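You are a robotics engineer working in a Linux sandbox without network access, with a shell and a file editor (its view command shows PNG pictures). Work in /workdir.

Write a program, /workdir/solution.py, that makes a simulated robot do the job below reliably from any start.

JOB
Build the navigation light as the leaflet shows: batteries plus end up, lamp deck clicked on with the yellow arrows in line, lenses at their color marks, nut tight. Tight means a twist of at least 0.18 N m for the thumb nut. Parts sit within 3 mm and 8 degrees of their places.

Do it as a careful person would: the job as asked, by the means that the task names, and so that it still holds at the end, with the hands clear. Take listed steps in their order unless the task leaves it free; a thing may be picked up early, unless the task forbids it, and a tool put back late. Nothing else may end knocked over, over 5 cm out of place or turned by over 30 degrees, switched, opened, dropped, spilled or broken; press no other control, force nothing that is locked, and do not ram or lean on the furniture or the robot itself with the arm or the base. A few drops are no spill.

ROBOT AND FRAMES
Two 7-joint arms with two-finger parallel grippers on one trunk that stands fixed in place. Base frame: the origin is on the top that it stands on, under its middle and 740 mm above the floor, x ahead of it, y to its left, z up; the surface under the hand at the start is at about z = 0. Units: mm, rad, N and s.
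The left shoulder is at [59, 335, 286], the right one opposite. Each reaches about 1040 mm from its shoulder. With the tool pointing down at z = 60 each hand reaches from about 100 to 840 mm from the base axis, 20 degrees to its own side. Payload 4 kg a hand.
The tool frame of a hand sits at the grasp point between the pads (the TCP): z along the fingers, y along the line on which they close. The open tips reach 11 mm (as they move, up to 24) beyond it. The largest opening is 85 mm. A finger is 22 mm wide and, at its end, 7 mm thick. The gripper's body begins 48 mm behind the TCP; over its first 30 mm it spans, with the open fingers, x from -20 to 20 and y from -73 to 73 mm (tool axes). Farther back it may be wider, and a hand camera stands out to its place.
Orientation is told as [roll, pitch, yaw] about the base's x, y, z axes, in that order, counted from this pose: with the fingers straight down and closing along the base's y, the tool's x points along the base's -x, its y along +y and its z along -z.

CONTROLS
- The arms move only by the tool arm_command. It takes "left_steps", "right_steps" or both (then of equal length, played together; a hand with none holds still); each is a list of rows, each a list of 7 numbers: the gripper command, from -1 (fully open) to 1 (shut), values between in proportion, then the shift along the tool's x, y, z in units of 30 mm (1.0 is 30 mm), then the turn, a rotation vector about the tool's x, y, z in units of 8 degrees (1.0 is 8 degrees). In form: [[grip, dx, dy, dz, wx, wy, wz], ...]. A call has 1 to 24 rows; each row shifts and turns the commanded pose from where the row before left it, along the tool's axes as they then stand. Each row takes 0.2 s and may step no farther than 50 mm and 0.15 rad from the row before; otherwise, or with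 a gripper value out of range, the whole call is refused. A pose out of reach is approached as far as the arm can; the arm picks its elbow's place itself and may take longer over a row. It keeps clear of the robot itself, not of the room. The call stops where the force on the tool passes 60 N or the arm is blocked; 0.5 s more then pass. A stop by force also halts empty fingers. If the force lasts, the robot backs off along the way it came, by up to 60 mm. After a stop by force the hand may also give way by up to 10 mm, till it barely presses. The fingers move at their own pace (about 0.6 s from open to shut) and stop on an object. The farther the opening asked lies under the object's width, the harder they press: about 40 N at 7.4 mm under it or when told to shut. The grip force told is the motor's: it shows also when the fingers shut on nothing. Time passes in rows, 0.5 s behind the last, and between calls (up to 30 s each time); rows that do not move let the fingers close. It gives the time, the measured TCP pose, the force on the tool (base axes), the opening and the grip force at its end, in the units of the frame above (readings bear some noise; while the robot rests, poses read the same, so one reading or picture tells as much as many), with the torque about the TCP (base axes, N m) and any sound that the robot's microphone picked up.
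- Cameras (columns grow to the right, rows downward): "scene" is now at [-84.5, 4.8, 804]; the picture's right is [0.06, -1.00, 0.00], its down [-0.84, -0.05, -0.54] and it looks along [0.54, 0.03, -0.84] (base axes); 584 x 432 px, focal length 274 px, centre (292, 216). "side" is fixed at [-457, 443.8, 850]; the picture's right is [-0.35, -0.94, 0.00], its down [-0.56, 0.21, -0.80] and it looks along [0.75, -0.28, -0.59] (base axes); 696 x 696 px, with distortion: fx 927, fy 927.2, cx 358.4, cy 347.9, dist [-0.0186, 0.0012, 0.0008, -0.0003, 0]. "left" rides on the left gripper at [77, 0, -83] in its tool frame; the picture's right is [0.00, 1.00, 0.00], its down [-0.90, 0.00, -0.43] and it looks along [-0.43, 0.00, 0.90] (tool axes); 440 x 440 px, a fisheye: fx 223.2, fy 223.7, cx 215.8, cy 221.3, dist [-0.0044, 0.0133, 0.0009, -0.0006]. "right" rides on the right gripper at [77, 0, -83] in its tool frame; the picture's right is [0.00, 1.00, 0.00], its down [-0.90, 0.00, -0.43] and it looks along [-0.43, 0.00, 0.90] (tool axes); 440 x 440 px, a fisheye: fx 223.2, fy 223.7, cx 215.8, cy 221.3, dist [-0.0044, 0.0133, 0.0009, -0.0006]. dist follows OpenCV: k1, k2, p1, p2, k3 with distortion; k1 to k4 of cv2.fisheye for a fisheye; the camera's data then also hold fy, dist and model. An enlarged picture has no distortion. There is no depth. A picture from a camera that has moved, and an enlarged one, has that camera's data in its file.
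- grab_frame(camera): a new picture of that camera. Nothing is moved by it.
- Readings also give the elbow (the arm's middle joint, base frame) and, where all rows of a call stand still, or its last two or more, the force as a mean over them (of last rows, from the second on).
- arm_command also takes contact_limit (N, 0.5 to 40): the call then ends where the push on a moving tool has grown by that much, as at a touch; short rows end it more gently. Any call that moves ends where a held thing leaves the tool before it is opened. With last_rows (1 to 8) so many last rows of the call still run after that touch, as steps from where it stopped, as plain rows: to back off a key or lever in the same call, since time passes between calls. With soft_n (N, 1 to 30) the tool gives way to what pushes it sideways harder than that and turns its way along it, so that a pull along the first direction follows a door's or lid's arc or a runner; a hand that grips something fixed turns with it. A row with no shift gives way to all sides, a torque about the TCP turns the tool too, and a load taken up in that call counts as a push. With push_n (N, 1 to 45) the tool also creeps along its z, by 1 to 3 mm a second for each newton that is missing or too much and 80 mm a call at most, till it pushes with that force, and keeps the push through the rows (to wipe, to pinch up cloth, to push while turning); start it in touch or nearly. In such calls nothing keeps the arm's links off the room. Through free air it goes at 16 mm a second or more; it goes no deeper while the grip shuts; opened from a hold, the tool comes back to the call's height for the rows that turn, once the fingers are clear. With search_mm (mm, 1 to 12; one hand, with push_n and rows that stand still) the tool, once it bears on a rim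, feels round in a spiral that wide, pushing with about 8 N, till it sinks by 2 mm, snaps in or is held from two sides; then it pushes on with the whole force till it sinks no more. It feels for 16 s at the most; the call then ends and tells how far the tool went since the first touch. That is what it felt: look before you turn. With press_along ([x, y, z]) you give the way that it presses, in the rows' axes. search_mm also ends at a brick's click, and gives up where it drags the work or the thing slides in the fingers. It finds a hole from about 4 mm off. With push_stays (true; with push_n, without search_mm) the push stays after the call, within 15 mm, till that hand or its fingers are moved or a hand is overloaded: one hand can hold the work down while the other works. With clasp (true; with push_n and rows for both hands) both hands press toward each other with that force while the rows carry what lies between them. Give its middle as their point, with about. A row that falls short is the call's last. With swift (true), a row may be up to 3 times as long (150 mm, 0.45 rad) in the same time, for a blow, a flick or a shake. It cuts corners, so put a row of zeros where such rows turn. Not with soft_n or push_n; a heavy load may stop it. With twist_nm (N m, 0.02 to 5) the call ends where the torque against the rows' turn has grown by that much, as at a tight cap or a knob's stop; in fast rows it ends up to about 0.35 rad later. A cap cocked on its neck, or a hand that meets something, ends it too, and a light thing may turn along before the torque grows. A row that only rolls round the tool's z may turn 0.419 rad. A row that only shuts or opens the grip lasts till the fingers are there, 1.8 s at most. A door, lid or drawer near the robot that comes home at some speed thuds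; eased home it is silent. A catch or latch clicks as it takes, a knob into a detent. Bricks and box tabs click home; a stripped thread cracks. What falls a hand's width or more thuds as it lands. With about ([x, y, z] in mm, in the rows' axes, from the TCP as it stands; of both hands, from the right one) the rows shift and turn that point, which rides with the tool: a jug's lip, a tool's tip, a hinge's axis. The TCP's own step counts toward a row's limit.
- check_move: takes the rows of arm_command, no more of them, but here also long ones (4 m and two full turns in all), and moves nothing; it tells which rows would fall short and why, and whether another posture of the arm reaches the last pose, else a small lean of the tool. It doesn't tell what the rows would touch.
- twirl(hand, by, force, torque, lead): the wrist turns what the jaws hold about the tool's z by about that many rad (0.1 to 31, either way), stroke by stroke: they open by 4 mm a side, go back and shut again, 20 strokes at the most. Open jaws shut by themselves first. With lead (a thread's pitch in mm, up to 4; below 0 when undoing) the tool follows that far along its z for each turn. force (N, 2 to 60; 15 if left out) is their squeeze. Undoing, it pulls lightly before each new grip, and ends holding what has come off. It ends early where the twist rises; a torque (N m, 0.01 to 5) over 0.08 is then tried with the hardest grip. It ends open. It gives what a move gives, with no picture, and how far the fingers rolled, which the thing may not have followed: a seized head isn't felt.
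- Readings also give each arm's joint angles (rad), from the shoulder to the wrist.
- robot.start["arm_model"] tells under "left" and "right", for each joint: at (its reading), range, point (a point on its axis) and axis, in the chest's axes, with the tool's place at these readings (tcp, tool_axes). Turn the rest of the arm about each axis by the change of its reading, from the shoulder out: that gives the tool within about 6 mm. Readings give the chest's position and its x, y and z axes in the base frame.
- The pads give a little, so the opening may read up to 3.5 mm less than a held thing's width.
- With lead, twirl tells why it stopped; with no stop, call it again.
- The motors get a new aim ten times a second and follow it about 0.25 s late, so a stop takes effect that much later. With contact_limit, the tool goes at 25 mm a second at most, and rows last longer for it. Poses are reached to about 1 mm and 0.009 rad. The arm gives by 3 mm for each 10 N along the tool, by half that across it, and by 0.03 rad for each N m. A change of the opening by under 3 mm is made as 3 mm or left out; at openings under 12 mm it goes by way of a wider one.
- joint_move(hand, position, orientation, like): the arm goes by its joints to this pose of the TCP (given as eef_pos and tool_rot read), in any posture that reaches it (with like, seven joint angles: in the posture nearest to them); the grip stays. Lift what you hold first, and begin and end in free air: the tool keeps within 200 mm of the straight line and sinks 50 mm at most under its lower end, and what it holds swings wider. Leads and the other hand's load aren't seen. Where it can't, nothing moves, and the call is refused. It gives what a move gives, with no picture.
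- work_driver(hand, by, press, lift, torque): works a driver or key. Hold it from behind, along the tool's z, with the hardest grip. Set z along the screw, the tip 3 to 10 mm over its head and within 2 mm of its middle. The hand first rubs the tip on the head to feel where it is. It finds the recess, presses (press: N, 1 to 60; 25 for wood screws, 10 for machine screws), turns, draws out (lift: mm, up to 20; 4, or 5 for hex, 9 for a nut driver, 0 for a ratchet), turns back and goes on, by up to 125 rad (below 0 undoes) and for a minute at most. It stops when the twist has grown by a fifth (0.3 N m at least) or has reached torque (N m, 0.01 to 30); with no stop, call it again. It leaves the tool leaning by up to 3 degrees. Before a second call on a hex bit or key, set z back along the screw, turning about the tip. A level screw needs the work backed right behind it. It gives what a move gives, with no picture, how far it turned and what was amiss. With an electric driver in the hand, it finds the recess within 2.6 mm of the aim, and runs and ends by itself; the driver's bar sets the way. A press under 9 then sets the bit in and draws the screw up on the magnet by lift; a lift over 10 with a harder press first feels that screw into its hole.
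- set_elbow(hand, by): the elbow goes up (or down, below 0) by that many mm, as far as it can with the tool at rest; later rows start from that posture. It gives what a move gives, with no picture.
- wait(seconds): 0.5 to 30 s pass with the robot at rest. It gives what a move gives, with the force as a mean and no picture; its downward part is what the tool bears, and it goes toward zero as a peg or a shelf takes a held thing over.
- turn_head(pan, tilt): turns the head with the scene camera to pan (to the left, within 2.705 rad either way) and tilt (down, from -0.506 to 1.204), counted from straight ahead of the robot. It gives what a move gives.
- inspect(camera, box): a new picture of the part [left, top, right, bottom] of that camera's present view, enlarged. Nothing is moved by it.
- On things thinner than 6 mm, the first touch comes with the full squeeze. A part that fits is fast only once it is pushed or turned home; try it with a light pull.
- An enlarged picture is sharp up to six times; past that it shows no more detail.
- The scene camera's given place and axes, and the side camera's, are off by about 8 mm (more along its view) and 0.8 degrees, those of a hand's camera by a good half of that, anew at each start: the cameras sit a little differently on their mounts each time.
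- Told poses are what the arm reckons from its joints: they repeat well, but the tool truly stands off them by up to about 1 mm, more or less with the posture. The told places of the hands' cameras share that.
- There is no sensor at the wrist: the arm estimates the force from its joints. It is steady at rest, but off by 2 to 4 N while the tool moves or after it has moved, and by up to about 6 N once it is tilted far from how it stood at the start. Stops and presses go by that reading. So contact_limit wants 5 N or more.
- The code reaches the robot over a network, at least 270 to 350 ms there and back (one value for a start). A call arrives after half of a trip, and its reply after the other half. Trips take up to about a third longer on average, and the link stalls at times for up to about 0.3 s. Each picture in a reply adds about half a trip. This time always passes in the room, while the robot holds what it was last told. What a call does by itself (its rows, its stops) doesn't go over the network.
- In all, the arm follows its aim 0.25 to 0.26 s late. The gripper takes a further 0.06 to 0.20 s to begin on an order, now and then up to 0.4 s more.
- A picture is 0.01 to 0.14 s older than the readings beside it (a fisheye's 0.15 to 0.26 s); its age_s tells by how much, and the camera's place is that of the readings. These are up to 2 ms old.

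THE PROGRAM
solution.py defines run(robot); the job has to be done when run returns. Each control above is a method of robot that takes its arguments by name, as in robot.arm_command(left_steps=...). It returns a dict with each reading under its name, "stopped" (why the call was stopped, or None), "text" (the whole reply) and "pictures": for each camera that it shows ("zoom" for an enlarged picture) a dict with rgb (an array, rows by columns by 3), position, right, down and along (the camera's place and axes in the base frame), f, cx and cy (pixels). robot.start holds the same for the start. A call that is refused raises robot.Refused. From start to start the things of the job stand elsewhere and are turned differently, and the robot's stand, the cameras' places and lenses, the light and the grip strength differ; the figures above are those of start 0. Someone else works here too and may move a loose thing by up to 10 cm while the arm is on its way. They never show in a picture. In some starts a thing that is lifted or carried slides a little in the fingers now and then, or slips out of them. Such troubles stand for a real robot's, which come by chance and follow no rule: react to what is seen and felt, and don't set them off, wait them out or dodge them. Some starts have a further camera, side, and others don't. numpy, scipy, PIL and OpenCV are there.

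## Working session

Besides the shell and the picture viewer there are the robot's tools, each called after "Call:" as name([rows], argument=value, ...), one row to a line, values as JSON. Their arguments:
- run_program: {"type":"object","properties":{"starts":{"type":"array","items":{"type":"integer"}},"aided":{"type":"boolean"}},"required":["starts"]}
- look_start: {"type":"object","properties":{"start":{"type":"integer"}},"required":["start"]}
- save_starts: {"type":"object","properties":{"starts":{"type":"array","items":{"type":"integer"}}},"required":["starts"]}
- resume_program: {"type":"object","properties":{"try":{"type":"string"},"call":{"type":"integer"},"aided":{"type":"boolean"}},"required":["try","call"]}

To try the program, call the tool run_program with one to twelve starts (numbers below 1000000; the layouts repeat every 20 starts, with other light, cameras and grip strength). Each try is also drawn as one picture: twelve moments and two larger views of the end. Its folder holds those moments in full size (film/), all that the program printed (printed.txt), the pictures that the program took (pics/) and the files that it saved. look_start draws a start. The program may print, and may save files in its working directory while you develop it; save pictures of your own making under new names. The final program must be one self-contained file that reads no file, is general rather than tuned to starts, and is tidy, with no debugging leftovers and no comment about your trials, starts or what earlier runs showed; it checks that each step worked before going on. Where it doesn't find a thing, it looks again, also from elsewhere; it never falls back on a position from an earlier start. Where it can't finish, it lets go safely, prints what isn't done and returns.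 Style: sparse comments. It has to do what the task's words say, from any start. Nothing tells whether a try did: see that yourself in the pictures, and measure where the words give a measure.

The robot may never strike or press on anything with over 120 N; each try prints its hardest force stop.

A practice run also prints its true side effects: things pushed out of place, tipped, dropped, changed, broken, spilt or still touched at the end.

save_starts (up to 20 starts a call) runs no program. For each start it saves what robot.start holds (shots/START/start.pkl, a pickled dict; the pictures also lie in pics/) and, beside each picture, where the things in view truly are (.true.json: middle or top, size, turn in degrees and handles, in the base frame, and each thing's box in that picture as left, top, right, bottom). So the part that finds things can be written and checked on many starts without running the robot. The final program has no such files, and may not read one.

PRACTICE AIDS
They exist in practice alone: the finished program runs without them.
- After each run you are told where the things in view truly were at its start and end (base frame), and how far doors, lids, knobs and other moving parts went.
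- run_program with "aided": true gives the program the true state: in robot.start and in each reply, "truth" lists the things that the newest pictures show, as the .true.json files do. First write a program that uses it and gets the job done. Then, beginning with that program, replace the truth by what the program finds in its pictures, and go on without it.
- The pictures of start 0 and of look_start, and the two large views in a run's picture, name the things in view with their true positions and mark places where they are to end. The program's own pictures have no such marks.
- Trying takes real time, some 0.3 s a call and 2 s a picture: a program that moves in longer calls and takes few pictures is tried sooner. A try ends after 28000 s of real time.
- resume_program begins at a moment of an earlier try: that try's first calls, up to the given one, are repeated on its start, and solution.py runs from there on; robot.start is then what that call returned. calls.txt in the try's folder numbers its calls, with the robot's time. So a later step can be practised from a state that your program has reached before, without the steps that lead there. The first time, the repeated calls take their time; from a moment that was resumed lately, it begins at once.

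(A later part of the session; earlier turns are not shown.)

```bash
cd /workdir; cat src/a_base.py src/b_arm.py src/c_shape.py
```

```text
"""Builds the navigation light: batteries, seal ring, lamp deck, lamp ring, lenses, lid, thumb nut.

Lengths are in mm and angles in rad. Poses are 4 x 4 matrices in the base frame.
"""
import warnings

import cv2
import numpy as np
from scipy.spatial.transform import Rotation

HANDS = ("left", "right")
OTHER = {"left": "right", "right": "left"}
COLOURS = ("table", "dark", "white", "red", "green", "blue", "yellow", "orange", "wood", "steel", "mirror", "led", "hand", "grey", "cell")
DEG = np.pi / 180
UP = np.array([0.0, 0.0, 1.0])


class Setback(Exception):
    """A step did not work; it may be tried again."""


def shift(x=0.0, y=0.0, z=0.0):
    pose = np.eye(4)
    pose[:3, 3] = x, y, z
    return pose


def turn(x=0.0, y=0.0, z=0.0):
    pose = np.eye(4)
    pose[:3, :3] = Rotation.from_rotvec([x, y, z]).as_matrix()
    return pose


def inverse(pose):
    return np.linalg.inv(pose)


def apply(pose, points):
    return np.asarray(points, float) @ pose[:3, :3].T + pose[:3, 3]


def unit(v):
    return v / np.maximum(np.linalg.norm(v, axis=-1, keepdims=True), 1e-9)


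def wrap(angle):
    return (angle + np.pi) % (2 * np.pi) - np.pi


def heading(v):
    return np.arctan2(v[1], v[0])


def tilt(pose):
    return np.arccos(np.clip(pose[2, 2], -1, 1))


def difference(a, b):
    """Distance and angle between two poses."""
    return np.linalg.norm(a[:3, 3] - b[:3, 3]), Rotation.from_matrix(a[:3, :3].T @ b[:3, :3]).magnitude()


def circle(count):
    return np.arange(count) * 2 * np.pi / count


def polar(radius, angle):
    return radius * np.stack([np.cos(angle), np.sin(angle)], -1)


DOWN = turn(y=np.pi)


# ---------------------------------------------------------------- arms and free space

def tip_reach(opening):
    """How far the fingertips stand beyond the TCP at this opening."""
    sine = 0.649 - (85 - opening) / 114.3
    return min(24.0, 11 + 57.15 * (np.sqrt(1 - sine ** 2) - 0.761))


def hand_balls(opening):
    """The hand as balls (x, y, z, radius) in the tool frame."""
    tip, half = tip_reach(opening), opening / 2
    balls = [(0, 0, z, 39) for z in (-115, -155, -195, -235, -275)] + [(81, 0, -90, 20), (-52, 0, -93, 22)]
    for side in (-1, 1):
        knuckle, link = np.array([half + 14, tip - 47]), np.array([49 + opening / 10, -58])
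        balls += [(62, 25 * side, -143, 24), (0, 18 * side, -69, 21), (0, side * link[0], link[1], 16),
                  (0, side * knuckle[0], knuckle[1], 14),
                  (0, side * (knuckle[0] + link[0]) / 2, (knuckle[1] + link[1]) / 2, 15)]
        balls += [(x, side * (half + 3.3), tip - 3.5, 3.5) for x in (-7, 0, 7)]
        balls += [(x, side * (half + 6.5), tip - z, 6.5) for x in (-4.5, 4.5) for z in (13, 23, 33)]
    return np.array(balls, float)


def trunk_balls():
    foot = [(0, 0, 25, 52), (0, 0, 65, 45), (50, 0, 100, 30), (10, 0, 100, 34), (-55, 0, 100, 38)]
    pole = [(-160 * s, 0, 100 + 650 * s, 27) for s in np.linspace(0.05, 1, 17)]
    return np.array(foot + pole + [(-130, 0, 800, 85)], float)


class Arm:
    """Kinematics of one arm, for many postures at once."""

    def __init__(self, model, chest):
        self.at = np.array(model["at"])
        self.low, self.high = np.array(model["range"]).T
        self.points = np.array(model["point"]) + chest
        self.axes = unit(np.array(model["axis"]))
        self.tool = shift(*(np.array(model["tcp"]) + chest))
        self.tool[:3, :3] = Rotation.from_matrix(np.array(model["tool_axes"]).T).as_matrix()
        self.column = np.array([(*self.points[0, :2], z, 50) for z in (30, 100, 170, 230)])

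    def chain(self, q):
        """Joint points, joint axes and tool pose."""
        rot, pos = np.tile(np.eye(3), (len(q), 1, 1)), np.zeros((len(q), 3))
        points, axes = [], []
        for i, (point, axis) in enumerate(zip(self.points, self.axes)):
            points.append(rot @ point + pos)
            axes.append(rot @ axis)
            cross = np.cross(np.eye(3), axis)
            angle = (q[:, i] - self.at[i])[:, None, None]
            rot = rot @ (np.eye(3) + np.sin(angle) * cross + (1 - np.cos(angle)) * (cross @ cross))
            pos = points[-1] - rot @ point
        tool = np.tile(np.eye(4), (len(q), 1, 1))
        tool[:, :3, :3], tool[:, :3, 3] = rot, pos
        return np.stack(points, 1), np.stack(axes, 1), tool @ self.tool

    def seed(self, poses, swivel):
        wrist = poses[:, :3, 3] - 310 * poses[:, :3, 2] - self.points[1]
        q = np.tile([0, 0.4, 0, 1.7, 0, 1.0, 0], (len(poses), 1))
        q[:, 2] = swivel
        q[:, 0] = np.arctan2(wrist[:, 1], wrist[:, 0]) * self.axes[0, 2] + 0.8 * q[:, 2]
        axes = np.swapaxes(self.chain(q)[2][:, :3, :3], 1, 2) @ poses[:, :3, :3]
        roll = np.arctan2(axes[:, 1, 0] - axes[:, 0, 1], axes[:, 0, 0] + axes[:, 1, 1])
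        q[:, 6] = roll * np.sign(self.axes[6] @ self.tool[:3, 2])
        return q

    def solve(self, poses, seeds):
        """Postures for these poses, with the third joint as seeded, and their distance from the joints' ends."""
        q, error = seeds.copy(), np.ones(len(seeds))
        for _ in range(30):
            busy = error > 2e-4
            if not busy.any():
                break
            points, axes, tool = self.chain(q[busy])
            spin = Rotation.from_matrix(poses[busy, :3, :3] @ np.swapaxes(tool[:, :3, :3], 1, 2)).as_rotvec()
            miss = np.c_[(poses[busy, :3, 3] - tool[:, :3, 3]) / 300, spin]
            error[busy] = np.linalg.norm(miss, axis=1)
            jacobian = np.concatenate([np.cross(axes, tool[:, None, :3, 3] - points) / 300, axes], 2)
            jacobian[:, 2] = 0
            normal = np.swapaxes(jacobian, 1, 2) @ jacobian + 1e-3 * np.eye(6)
            step = (jacobian @ np.linalg.solve(normal, miss[..., None]))[..., 0]
            q[busy] += step / np.maximum(1, np.abs(step).max(1, keepdims=True) / 0.5)
        q = wrap(q)
        slack = np.minimum(q - self.low, self.high - q)
        slack[:, 3] = np.minimum(slack[:, 3], q[:, 3] - 0.25)
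        return q, np.where(error < 2e-3, slack.min(1), -1)

    def balls(self, q, hand):
        """Ball centres and radii: eight for the shoulder and upper arm, then the rest, the hand last."""
        points, axes, tool = self.chain(q)
        shoulder, elbow, wrist = points[:, 1], points[:, 3], points[:, 5]
        links = [(shoulder + s * axes[:, 1], 52) for s in (-28, 28)]
        links += [(shoulder + s * (elbow - shoulder), 48) for s in np.linspace(0.15, 0.85, 6)]
        links += [(elbow + s * axes[:, 3], 52) for s in (-28, 28)]
        links += [(elbow + s * (wrist - elbow), 43) for s in (0.2, 0.4, 0.6, 0.8)]
        links += [(wrist + s * axes[:, 5], 42) for s in (-20, 20)]
        in_hand = np.einsum("nij,mj->nmi", tool[:, :3, :3], hand[:, :3]) + tool[:, None, :3, 3]
        centres = np.concatenate([np.stack([c for c, _ in links], 1), in_hand], 1)
        return centres, np.r_[[r for _, r in links], hand[:, 3]]


def ball_gap(centres, radii, others, other_radii):
    apart = np.linalg.norm(centres[:, :, None] - others[..., None, :, :], axis=3)
    return (apart - radii[:, None] - other_radii).min((1, 2))


class Room:
    """What the arms have to keep clear of, apart from the parts."""

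    def __init__(self):
        self.low = np.array([-130.0, -445.0])
        self.high = np.array([620.0, 445.0])
        self.leaflet = None
        self.trunk = trunk_balls()

    def admit(self, place):
        """The table goes on for a good hand's width round every part."""
        self.low = np.minimum(self.low, place[:2] - 115)
        self.high = np.maximum(self.high, place[:2] + 115)

    def gap(self, centres, radii):
        border = np.minimum(centres[..., :2] - self.low, self.high - centres[..., :2])
        border[..., 0] += np.maximum(centres[..., 2] - 400, 0)
        gap = border.min(2) + 15
        if self.leaflet is None:
            gap = np.minimum(gap, np.hypot(np.maximum(280 - centres[..., 0], 0), np.maximum(centres[..., 2] - 270, 0)))
        else:
            x, y, z = np.moveaxis(apply(inverse(self.leaflet), centres), 2, 0)
            across = np.maximum.reduce([0.892 * x + 0.453 * z, z - 265, -195 - x])
            gap = np.minimum(gap, np.hypot(np.maximum(across, 0), np.maximum(np.abs(y) - 210, 0)))
        return (gap - radii).min(1)



# ---------------------------------------------------------------- shapes

def chord(eye, rays, x, y, radius):
    """Where rays enter and leave an upright cylinder."""
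    offset = eye[:2] - (x, y)
    square = np.maximum((rays[:, :2] ** 2).sum(1), 1e-12)
    middle = -(rays[:, :2] @ offset) / square
    spread = middle ** 2 - (offset @ offset - radius ** 2) / square
    half = np.where(spread > 0, np.sqrt(np.abs(spread)), -1.0)
    return middle - half, middle + half


class Solid:
    """A flat figure drawn out along z: a convex polygon, or a disc or sector with round bores."""

    def __init__(self, colour, low, high, radius=0.0, bore=0.0, at=(0, 0), span=0.0, corners=(), holes=()):
        self.colour, self.low, self.high = COLOURS.index(colour), low, high
        self.radius, self.at, self.span = radius, np.array(at, float), span or np.pi
        self.bores = list(holes) + ([(*at, bore)] if bore else [])
        self.planes = [(UP, high), (-UP, -low)]
        self.corners = np.array(corners, float).reshape(-1, 2)
        sides = list(zip(self.corners, np.roll(self.corners, -1, 0)))
        if span:
            ends = polar(1, np.array([-span, span]))
            sides = [(bore * ends[0], radius * ends[0]), (radius * ends[1], bore * ends[1])]
            self.corners = np.vstack(sides)
        points, tangents = [], []
        for a, b in sides:
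            normal = np.array([b[1] - a[1], a[0] - b[0], 0])
            self.planes.append((normal, normal[:2] @ a))
            points.append(a + spaced(np.linalg.norm(b - a))[:, None] * (b - a))
            tangents.append(np.tile(unit(b - a), (len(points[-1]), 1)))
        for x, y, r in self.bores + ([(*at, radius)] if radius else []):
            angles = (2 * spaced(2 * self.span * r + 15) - 1) * self.span
            points.append(polar(r, angles) + (x, y))
            tangents.append(polar(1, angles + np.pi / 2))
        self.loop = np.c_[np.vstack(points), np.vstack(tangents)]
        self.hull = np.vstack([np.insert(self.loop[:, :2], 2, z, axis=1) for z in (low, high)])
        self.mark = high - low < 0.3

    def depth(self, eye, rays):
        near, far = np.zeros(len(rays)), np.full(len(rays), np.inf)
        for normal, offset in self.planes:
            slope = rays @ normal + 1e-12
            crossing = (offset - eye @ normal) / slope
            near = np.where(slope < 0, np.maximum(near, crossing), near)
            far = np.where(slope > 0, np.minimum(far, crossing), far)
        if self.radius:
            enter, leave = chord(eye, rays, *self.at, self.radius)
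            near, far = np.maximum(near, enter), np.minimum(far, leave)
        for bore in self.bores:
            enter, leave = chord(eye, rays, *bore)
            near = np.where((near > enter) & (near < leave), leave, near)
        return np.where(near < far, near, np.inf)

    def edges(self, eye):
        """Rows of a point and its tangent, on the rims and on the outline as seen from eye."""
        levels = (self.high, self.low) if self.high - self.low > 1 else (self.high,)
        rows = [np.insert(self.loop, [2, 4], [z, 0], axis=1) for z in levels]
        posts, toward = list(self.corners), eye[:2] - self.at
        if 0 < self.radius < np.linalg.norm(toward):
            angles = heading(toward) + np.array([-1, 1]) * np.arccos(self.radius / np.linalg.norm(toward))
            posts += list(self.at + polar(self.radius, angles[np.abs(wrap(angles)) <= self.span]))
        if self.high - self.low > 3:
            rows += [[(*post, z, 0, 0, 1) for z in self.low + spaced(self.high - self.low) * (self.high - self.low)]
                     for post in posts]
        return np.vstack(rows)


class Placed:
    """A solid at a pose within a larger shape."""

    def __init__(self, solid, pose):
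        self.solid, self.pose, self.back = solid, pose, inverse(pose)
        self.colour, self.mark, self.hull = solid.colour, solid.mark, apply(pose, solid.hull)

    def depth(self, eye, rays):
        return self.solid.depth(apply(self.back, eye), rays @ self.pose[:3, :3])

    def edges(self, eye):
        rows = self.solid.edges(apply(self.back, eye))
        return np.c_[apply(self.pose, rows[:, :3]), rows[:, 3:] @ self.back[:3, :3]]


def spaced(length):
    count = int(length / 2.5) + 1
    return (np.arange(count) + 0.5) / count


def box(x0, x1, y0, y1):
    return [(x0, y0), (x1, y0), (x1, y1), (x0, y1)]


def cast(bodies, eye, rays):
    """Depth and colour of what each ray meets first, among bodies of (solids, pose)."""
    nearest, colour = np.full(len(rays), np.inf), np.zeros(len(rays), int)
    for solids, pose in bodies:
        local_eye, local_rays = (eye - pose[:3, 3]) @ pose[:3, :3], rays @ pose[:3, :3]
        for solid in solids:
            depth = solid.depth(local_eye, local_rays)
            colour[depth < nearest] = solid.colour
            nearest = np.minimum(nearest, depth)
    return nearest, colour


def finger_solids(opening):
    tip, half = tip_reach(opening), opening / 2
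    solids = [Solid("hand", -130, -46, corners=box(-21, 21, -66, 66))]
    for side in (-1, 1):
        for width, inner, outer, low, high in ((11.6, -0.2, 7.6, tip - 39, tip + 0.6), (10.6, 5, 13.5, tip - 48, tip - 5.5),
                                               (20, 1, 34, -60, tip - 41)):
            solids.append(Solid("hand", low, high, corners=box(-width, width, *sorted(side * (half + np.array([inner, outer]))))))
    return solids


def ring(radius, levels, count, size, span=0.0):
    angles = np.linspace(-span, span, count) if span else circle(count)
    return [(*polar(radius, angle), z, size) for z in levels for angle in angles]


class Shape:
    """A kind of part, with z along its axis. Its rests are the poses in which it stays on the table."""

    def __init__(self, name, solids, balls, key, area, pitches, turns=1, count=1, ease=1.0):
        self.name, self.solids, self.key, self.area = name, solids, key, area
        self.turns, self.count, self.ease = turns, count, ease
        self.balls = np.array(balls, float)
        self.hull = np.vstack([solid.hull for solid in solids])
        self.centre = (self.hull.min(0) + self.hull.max(0)) / 2
        self.size = np.linalg.norm(self.hull - self.centre, axis=1).max()
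        self.rests = [self.resting(turn(y=pitch * DEG)) for pitch in pitches]

    def shown(self, pose):
        """Its solids; without the painted marks when it lies on its side, where its roll isn't known."""
        return [solid for solid in self.solids if pose[2, 2] > 0.5 or not solid.mark]

    def resting(self, pose):
        """The pose moved so that the part's middle is over the origin and the part is on the table."""
        lowest = apply(pose, self.hull)[:, 2].min() if pose[2, 2] < 1 else 0
        return shift(*-apply(pose, self.centre)[:2], -lowest) @ pose

    def placed_balls(self, pose):
        return np.c_[apply(pose, self.balls[:, :3]), self.balls[:, 3]]

    def joined(self, pieces):
        """This shape with further shapes on it, given with their poses."""
        solids = self.solids + [Placed(solid, pose) for shape, pose in pieces for solid in shape.solids]
        balls = np.vstack([self.balls] + [shape.placed_balls(pose) for shape, pose in pieces])
        return Shape(self.name, solids, balls, self.key, self.area, [0], self.turns)


def lens_shape(colour, span):
    return Shape(colour + " lens", [Solid(colour, 0, 35.8, 27.6, 24.45, span=span)], ring(26, (6, 18, 30), 5, 7, span - 0.15),
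                 colour, (70, 2600), (0, 90, -90), turns=24, ease=0.9 if colour == "white" else 1.1)


HOLES = polar(13.8, circle(4) + np.pi / 4)
BASE = Shape("base", [Solid("dark", 0.5, 10, 49.9), Solid("dark", 15.8, 24.2, 30.5),
                      Solid("dark", 24.2, 44, 25.1, holes=[(*hole, 7.5) for hole in HOLES]),
                      Solid("yellow", 12.7, 12.9, corners=[(34.3, -7.2), (47.2, 0), (34.3, 7.2)])],
             ring(40, [3], 12, 12) + ring(15, [33], 6, 13), "dark", (3500, 13000), [0], turns=36)
BATTERY = Shape("battery", [Solid("blue", 0, 33.1, 7), Solid("yellow", 33.1, 47.5, 7), Solid("steel", 47.5, 48.5, 6.9),
                            Solid("steel", 49.1, 50, 2.5)],
                ring(0, (6, 19, 31, 44), 1, 8), "cell", (70, 1100), (0, 90, 180), count=4, ease=1.2)
SEAL = Shape("seal ring", [Solid("orange", 0, 8, 30.45, 25.6)], ring(28, [4], 16, 6), "orange", (250, 2400), [0])
DECK = Shape("lamp deck", [Solid("dark", 0, 41.7, 30.4, 26.3), Solid("dark", 41.7, 48, 31.5, 28.4),
                           Solid("dark", 42, 42.9, 28), Solid("mirror", 48.7, 49.6, 22.2),
                           Solid("steel", 49.6, 78, 4.5), Solid("steel", 78, 104, 3),
                           Solid("yellow", 49.6, 49.8, corners=[(9, -7.2), (22.4, 0), (9, 7.2)]),
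                           Solid("red", 49.6, 49.8, 4.2, at=polar(16, 0.982)),
                           Solid("green", 49.6, 49.8, 4.2, at=polar(16, -0.982))],
             ring(20, (11, 37), 8, 14) + ring(0, (58, 71, 84, 97), 1, 7), "dark", (1200, 5500), (0, 88.5), turns=24)
LAMP = Shape("lamp ring", [Solid("led", 0, 19.1, 8.4, 4.7), Solid("white", 19.1, 20, 8.1, 4.8)],
             ring(0, [10], 1, 13), "led", (90, 750), (0, 90), ease=0.85)
LENSES = [lens_shape("white", 64.1 * DEG), lens_shape("green", 52.6 * DEG), lens_shape("red", 52.6 * DEG)]
LID = Shape("lid", [Solid("dark", 0, 5.5, 31.6), Solid("dark", 7.6, 16.4, 11.05, 3.5)],
            ring(23, [4], 8, 11) + ring(0, [8], 1, 13), "dark", (1300, 4800), (0, 180))
NUT = Shape("thumb nut", [Solid("yellow", 4.3, 13.8, 12.8), Solid("yellow", 14.4, 15, 12, 3.3), Solid("yellow", 0, 4.3, 7, 3.3)],
            ring(0, [8], 1, 15), "yellow", (200, 1000), (0, 180, 90))
BLOCK = Shape("cell block", [Solid("wood", 0, 18, corners=box(-80, 80, -22, 22), holes=[(x, 0, 7.5) for x in (-57, -19, 19, 57)])],
              [(x, y, 7, 15) for x in np.linspace(-69, 69, 7) for y in (-11, 11)], "wood", (2500, 12000), [0], turns=24)
LEAFLET = [Solid("white", -210, 210, corners=[(0, 0), (-135, 265), (-193, 0)])]
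TRUNK = [Solid("hand", 0, 60, 48), Solid("hand", 60, 120, corners=box(-80, 70, -26, 26)),
         Solid("hand", 0, 330, 45, at=(60, 335)), Solid("hand", 0, 330, 45, at=(60, -335))]
SHAPES = [BLOCK, BASE, DECK, LID, SEAL, *LENSES, BATTERY, NUT, LAMP]
```

```bash
cd /workdir; cat src/d_vision.py
```

```text
# ---------------------------------------------------------------- seeing

ON_TABLE = np.array([30, 30, 0.02, 1e-4, 1e-4, 0.5])


def camera_pose(frame):
    pose = shift(*frame["position"])
    pose[:3, :3] = Rotation.from_matrix(np.array([frame["right"], frame["down"], frame["along"]]).T).as_matrix()
    return pose


def ramp(value, start, end):
    return np.clip((value - start) / (end - start), 0, 1)


def chroma(rgb):
    """Red and blue against green, and their blend that is the same in sun and shade."""
    logs = np.log(cv2.GaussianBlur(rgb.astype(np.float32), (0, 0), 0.9) + 3)
    red, blue = logs[..., 0] - logs[..., 1], logs[..., 2] - logs[..., 1]
    return red, blue, 0.5 * red + 0.85 * blue


def table_tint(rgb):
    """The chroma of the green table top, which shows the camera's colour cast."""
    red, blue, blend = chroma(rgb)
    lit = (rgb[..., 1] > 45) & (rgb[..., 1] < 235)
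    counts, bins = np.histogram(blend[lit], 60, (-0.3, 0.06))
    counts = np.convolve(counts, np.hanning(9), "same")
    peaks = np.flatnonzero((counts >= np.roll(counts, 1)) & (counts >= np.roll(counts, -1)) & (counts >= 0.3 * counts.max()))
    table = lit & (np.abs(blend - bins[peaks[0]]) < 0.025)
    return np.median(red[table]), np.median(blue[table])


class View:
    """A pinhole picture, with the share that each colour has in each pixel."""

    def __init__(self, frame, mount, tint, bodies=()):
        self.told, self.mount, self.bodies = camera_pose(frame), mount, list(bodies)
        self.f, self.middle = frame["f"], np.array([frame["cx"], frame["cy"]]) - 0.5
        self.rgb = frame["rgb"]  # dbg
        r, g, b = np.moveaxis(cv2.GaussianBlur(frame["rgb"].astype(np.float32), (0, 0), 0.8), 2, 0)
        self.size = np.array(g.shape[::-1])
        self.features = np.dstack([(r + 2 * g + b) / 4, 1.5 * (r - g), 1.5 * (b - g)])
        red, blue, _ = chroma(frame["rgb"])
        red, blue = red - tint[0], blue - tint[1]
        blend, hue, depth = 0.5 * red + 0.85 * blue, np.arctan2(blue, red) / DEG, np.hypot(red, blue)

        def band(low, high, least):
            return ramp(hue, low - 3, low + 3) * ramp(hue, high + 3, high - 3) * ramp(depth, 0.75 * least, 1.25 * least)

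        share = {"red": band(-18, 16, 0.4), "orange": band(-50, -20, 0.58), "yellow": band(-105, -55, 0.3),
                 "green": band(-172, -132, 0.3), "blue": band(122, 168, 0.22),
                 "wood": band(-56, -24, 0.25) * ramp(depth, 0.75, 0.55)}
        pale = 1 - np.clip(sum(share.values()), 0, 1)
        grey = pale * np.maximum(ramp(blend, 0.035, 0.07), ramp(g, 22, 14)) * ramp(depth, 0.4, 0.3)
        table = pale * (1 - grey) * ramp(blend, -0.14, -0.08) * ramp(depth, 0.35, 0.25)
        around = [cv2.blur(image, (91, 91)) for image in (table * g + 0.02 * np.median(g), table + 0.02)]
        light = g * around[1] / np.maximum(around[0], 1e-3)
        share.update(table=table, grey=grey, steel=grey, hand=grey, mirror=grey + table, dark=grey * ramp(light, 1.5, 1.1),
                     white=grey * ramp(light, 0.5, 0.85))
        share["led"] = np.minimum(grey + share["yellow"] + share["wood"] + pale * ramp(red, 0.06, 0.12) * ramp(light, 1.05, 1.25), 1)
        share["cell"] = share["blue"] + share["yellow"]
        self.share = np.array([share[colour] for colour in COLOURS], np.float32)

    @property
    def pose(self):
        return self.told @ self.mount

    def project(self, points):
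        local = apply(inverse(self.pose), points)
        return self.f * local[..., :2] / np.maximum(local[..., 2:], 1) + self.middle

    def rays(self, pixels):
        return unit(np.insert((pixels - self.middle) / self.f, 2, 1, axis=-1) @ self.pose[:3, :3].T)

    def ground(self, pixel, height):
        ray = self.rays(np.array(pixel, float))
        return self.pose[:3, 3] + ray * (height - self.pose[2, 3]) / min(ray[2], -0.05)

    def scale(self, point):
        """Pixels per mm at this point."""
        return self.f / max(apply(inverse(self.pose), point)[2], 1)

    def shows(self, pixels, margin=1):
        return np.all((pixels >= margin) & (pixels < self.size - 1 - margin), axis=-1)

    def colour(self, colours, pixels):
        u, v = np.moveaxis(np.clip(np.rint(pixels), 0, self.size - 1).astype(int), -1, 0)
        return self.share[colours, v, u]

    def cover(self, shape, pose, others=()):
        """A grid of pixels over a part, with the colour that it gives each (0 beside it, -1 where it is hidden)."""
        hull = self.project(apply(pose, shape.hull))
        stride = max(np.sqrt(np.prod(np.ptp(hull, axis=0))) / 28, 1)
        low, high = np.maximum(hull.min(0) - 4 * stride, -stride), np.minimum(hull.max(0) + 4 * stride, self.size)
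        pixels = np.dstack(np.meshgrid(*[np.arange(a, max(a + 1, b), stride) for a, b in zip(low, high)]))
        eye, rays = self.pose[:3, 3], self.rays(pixels.reshape(-1, 2))
        depth, colours = cast([(shape.shown(pose), pose)], eye, rays)
        limit = np.minimum(depth, np.linalg.norm(apply(pose, shape.centre) - eye))
        colours[cast(self.bodies + list(others), eye, rays)[0] < limit - 0.3] = -1
        return pixels, colours.reshape(pixels.shape[:2])

    def likeness(self, pixels, colours, moves=np.zeros(2)):
        """How well a cover, moved by so many pixels, matches the picture: its own colours, and the table's round it."""
        colours = np.where(self.shows(pixels), colours, -1)
        inside = colours > 0
        halo = (cv2.dilate(inside.astype(np.uint8), np.ones((7, 7), np.uint8)) > 0) & (colours == 0)
        weights = np.bincount(colours[inside])[colours[inside]] ** -0.5
        own = self.colour(colours[inside], pixels[inside] + moves[..., None, :]) @ weights / max(weights.sum(), 4)
        return own, self.colour(0, pixels[halo] + moves[..., None, :]).sum(-1) / max(halo.sum(), 10)

    def marks(self, shape, pose, others=()):
        """How much of the painted marks is seen in their places, less how much is missed there."""
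        eye, total = self.pose[:3, 3], 0.0
        for mark in (solid for solid in shape.shown(pose) if solid.mark):
            points = apply(pose, (mark.hull[::2] + mark.hull.mean(0)) / 2)
            pixels = self.project(points)
            depth = cast([(shape.solids, pose)] + self.bodies + list(others), eye, unit(points - eye))[0]
            seen = self.shows(pixels) & (depth > np.linalg.norm(points - eye, axis=1) - 1)
            total += (seen * (2 * self.colour(mark.colour, pixels) - 1)).mean()
        return total

    def edges(self, solids, pose, others, reach):
        """Model edge points, their normals in the picture, and how far and how clearly an edge is seen beside each."""
        eye = self.pose[:3, 3]
        rows = np.vstack([solid.edges(apply(inverse(pose), eye)) for solid in solids])
        points = apply(pose, rows[:, :3])
        pixels = self.project(points)
        along = self.project(points + 0.1 * rows[:, 3:] @ pose[:3, :3].T) - pixels
        normals = unit(along)[:, ::-1] * (1, -1)
        scale = self.scale(points.mean(0))
        probes = self.rays(pixels + np.array([0, -2.0, 2.0])[:, None, None] * normals).reshape(-1, 3)
        own, own_colour = cast([(solids, pose)], eye, probes)
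        rest, rest_colour = cast(self.bodies + list(others), eye, probes)
        distance = np.linalg.norm(points - eye, axis=1)
        seen = self.shows(pixels, 3) & (own.reshape(3, -1)[0] > distance - 0.5) & (rest.reshape(3, -1).min(0) > distance - 1)
        _, before, after = np.where(own < rest, own_colour, rest_colour).reshape(3, -1)[:, seen, None]
        points, pixels, normals = points[seen], pixels[seen], normals[seen]
        length = np.minimum(np.linalg.norm(along[seen], axis=1) / (0.07 * scale), 1)
        if len(points) == 0:
            return points, normals, length, length, length
        reach = np.clip(reach * scale, 1.5, 45)
        steps = np.arange(-int(2 * reach) - 2, int(2 * reach) + 3) / 2
        path = pixels[:, None] + steps[:, None] * normals[:, None]
        profile = sum(cv2.remap(self.features, (path + side * normals[:, None, ::-1] * (1, -1)).astype(np.float32), None,
                                cv2.INTER_LINEAR, borderMode=cv2.BORDER_REPLICATE) for side in (-1.5, 0, 1.5)) / 3
        slope = np.linalg.norm(profile[:, 2:] - profile[:, :-2], axis=2)
        path, steps, aside = path[:, 2:-2], steps[2:-2], 2.2 * normals[:, None]
        change = (self.colour(before, path - aside) - self.colour(before, path + aside)
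                  + self.colour(after, path + aside) - self.colour(after, path - aside))
        greys = [COLOURS.index(colour) for colour in ("dark", "steel", "mirror", "hand")]
        plain = (before == after) | (np.isin(before, greys) & np.isin(after, greys))
        inner = 0.5 * np.maximum(self.colour(before, path - aside) * self.colour(after, path + aside), 0.2)
        peak = (slope[:, 1:-1] >= slope[:, :-2]) & (slope[:, 1:-1] >= slope[:, 2:])
        strength = peak * np.where(plain, inner, 0.1 + 0.9 * ramp(change, 0.1, 0.9)) * slope[:, 1:-1] / (slope[:, 1:-1] + 5)
        row, best = np.arange(len(points)), np.argmax(strength * np.exp(-0.5 * (steps / reach) ** 2), axis=1)
        low, mid, high = (slope[row, best + k] for k in range(3))
        offset = steps[best] + 0.25 * np.clip((low - high) / np.minimum(low - 2 * mid + high, -1e-3), -1, 1)
        return points, normals, offset, strength[row, best] * length, np.where(plain[:, 0], 0.4, 0.8) * length


def twist(vector):
    return shift(*vector[:3]) @ turn(*vector[3:])


def fit(solids, pose, views, spread=ON_TABLE, reach=4.0, others=(), frame=None, mount_spread=None):
    """Moves a part onto its edges in the views; gives the pose and the share of the edges that are found there.

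    It may shift and turn along the axes of frame, by about spread. With mount_spread the views' camera is set right too.
    """
    frame = shift(*pose[:3, 3]) if frame is None else frame
    start, mount, moves = inverse(frame) @ pose, views[0].mount, np.zeros(12)
    prior = np.diag(np.r_[spread, np.full(6, 1e-6) if mount_spread is None else mount_spread] ** -2.0)
    quality = 0.0
    for reach in [r for r in (12, 8, 5.5, 4, 2.7, 1.8, 1.2, 0.8, 0.6) if r <= reach]:
        rows, misses, weights, found, wanted = [], [], [], 0.0, 1e-6
        for view in views:
            points, normals, offsets, strengths, ideal = view.edges(solids, pose, others, reach)
            seen = apply(inverse(view.pose), points)
            pull = np.c_[normals, -(normals * seen[:, :2]).sum(1) / seen[:, 2]]
            on_part = pull @ view.pose[:3, :3].T @ frame[:3, :3]
            arms = apply(inverse(frame), points) - moves[:3]
            rows.append(np.c_[on_part, np.cross(arms, on_part), -pull, -np.cross(seen, pull)])
            misses.append(offsets * seen[:, 2] / view.f)
            blur = 0.25 + 0.6 * seen[:, 2] / view.f
            weights.append(strengths / blur ** 2 / 4)
            found += (strengths * (np.abs(misses[-1]) < 1.3 * blur)).sum()
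            wanted += ideal.sum()
        rows, misses, weights = np.vstack(rows), np.concatenate(misses), np.concatenate(weights)
        step, quality = np.zeros(12), found / wanted
        for _ in range(4):
            trust = weights / (1 + ((misses - rows @ step) / (0.3 * reach)) ** 2)
            step = np.linalg.solve(rows.T @ (trust[:, None] * rows) + prior, rows.T @ (trust * misses) - prior @ moves)
        moves += step
        pose = frame @ twist(moves[:6]) @ start
        if mount_spread is not None:
            for view in views:
                view.mount = mount @ twist(moves[6:])
    return pose, quality


def patches(view, shape):
    """Pixels at which a part of this shape may have its middle."""
    if shape.key == "dark":
        room = cv2.distanceTransform(cv2.medianBlur((view.share[0] < 0.5).astype(np.uint8), 5), cv2.DIST_L2, 5)
        room = cv2.GaussianBlur(room, (0, 0), 2)
        dark = cv2.blur(view.share[COLOURS.index("dark")], (25, 25)) > 0.3
        middles = np.argwhere((room >= cv2.dilate(room, np.ones((15, 15)))) & (room > 8) & dark)[:, ::-1]
        areas = np.pi * room[middles[:, 1], middles[:, 0]] ** 2
    else:
        mask = (view.share[COLOURS.index(shape.key)] > 0.5).astype(np.uint8)
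        mask = cv2.medianBlur(cv2.morphologyEx(mask, cv2.MORPH_CLOSE, np.ones((3, 3))), 3)
        _, _, stats, middles = cv2.connectedComponentsWithStats(mask)
        middles, areas = middles[1:], stats[1:, 4]
    kept = []
    for middle, area in zip(middles[areas > 15], areas[areas > 15]):
        place, eye = view.ground(middle, 15), view.pose[:3, 3]
        if shape.area[0] < area / view.scale(place) ** 2 < shape.area[1] and np.hypot(*place[:2]) < 1100:
            if cast(view.bodies, eye, view.rays(middle)[None])[0] > np.linalg.norm(place - eye):
                kept.append(middle)
    return kept[:12]


def rate(view, shape, pose, quality, others=()):
    """A score up to 1 for a fitted part, from its colours, the table round it and its edges."""
    inside, halo = view.likeness(*view.cover(shape, pose, others))
    return shape.ease * inside * (0.3 + 0.7 * halo) * min(0.2 + 1.2 * quality, 1)


def detect(view, shape, anyhow=False, others=()):
    """Parts of a shape on the table, as (score, pose). With anyhow, also those that do not stand as they should."""
    found = []
    rests = shape.rests if anyhow or shape is DECK else shape.rests[:1]
    keys = [COLOURS.index(colour) for colour in ("blue", "yellow")] if shape is BATTERY else range(1, len(COLOURS))
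    nearby = np.mgrid[-2:3, -2:3].reshape(2, -1).T * min(0.12 * shape.size, 5)
    for middle in patches(view, shape):
        guesses = []
        for rest in rests:
            height = apply(rest, shape.centre)[2]
            for yaw in circle(shape.turns if abs(rest[2, 2]) > 0.9 else 24):
                pose = shift(*view.ground(middle, height)[:2]) @ turn(z=yaw) @ rest
                pixels, colours = view.cover(shape, pose, others)
                weights = np.isin(colours, keys).astype(np.uint8)
                if weights.any():
                    if shape.key == "dark":
                        weights = cv2.distanceTransform(np.pad(weights, 1), cv2.DIST_L2, 5)[1:-1, 1:-1] ** 4
                    moves = middle - np.tensordot(weights / weights.sum(), pixels) + nearby * view.scale(pose[:3, 3])
                    inside, halo = view.likeness(pixels, colours, moves)
                    scores = inside * (0.3 + 0.7 * halo)
                    move = view.ground(middle + moves[np.argmax(scores)], height) - view.ground(middle, height)
                    guesses.append((scores.max(), shift(*move) @ pose))
        best = (0, None)
        for likeness, pose in sorted(guesses, key=lambda guess: -guess[0])[:4]:
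            if likeness > 0.3 and best[0] < 0.85:
                pose, quality = fit(shape.shown(pose), pose, [view], reach=5.5, others=others, frame=shift(*apply(pose, shape.centre)))
                if view.shows(view.project(apply(pose, shape.hull))).mean() > 0.75:
                    best = max(best, (rate(view, shape, pose, quality, others), pose), key=lambda guess: guess[0])
        if best[0] > 0.3:
            found.append(best)
    return found


def find_leaflet(view):
    """The leaflet's pose, from its three darkest drawings, its blank paper and the table before it; or None."""
    def face(places):
        return np.array([(-0.453 * up, across, 0.892 * up) for across, up in places])

    drawings = [face([(y + dy, up + du) for dy, du in polar(r, circle(6))])
                for y, up, r in ((101, 47, 23), (-101, 35, 15), (-152, 225, 20))]
    paper = face([(y, up) for y in (-195, -150, -50, 0, 45, 160, 195) for up in (12, 45, 78)] + [(130, 285), (195, 285)])
    table = np.array([(12, y, 0) for y in np.linspace(-200, 200, 9)] + [(-12, -225, 0), (-12, 225, 0)])
    grey = view.share[COLOURS.index("grey")]
    light = view.features[..., 0] / np.maximum(cv2.blur(view.features[..., 0], (25, 25)), 1)

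    def score(pose):
        def at(image, points):
            u, v = np.clip(np.rint(view.project(apply(pose, points))), 0, view.size - 1).astype(int).T
            return image[v, u]
        dark = np.prod([ramp(at(light, points), 0.95, 0.6).mean() + 0.1 for points in drawings]) ** (1 / 3)
        return dark * (at(grey, paper) * ramp(at(light, paper), 0.8, 1)).mean() * at(view.share[0], table).mean()

    _, _, stats, middles = cv2.connectedComponentsWithStats(((light < 0.7) & (grey > 0.5)).astype(np.uint8))
    discs = [view.ground(middle, 42) for middle, area in zip(middles, stats[:, 4]) if 40 < area < 1500]
    poses = [shift(*disc[:2]) @ turn(z=yaw) @ shift(21, -101) for disc in discs if np.hypot(*disc[:2]) < 1100 for yaw in circle(72)]
    pose = max(poses, key=score, default=np.eye(4))
    for step in (8, 4, 2):
        pose = max((pose @ shift(x, y) @ turn(z=yaw / 300) for x in (0, -step, step) for y in (0, -step, step)
                    for yaw in (0, -step, step)), key=score)
    return pose if score(pose) > 0.4 else None
```

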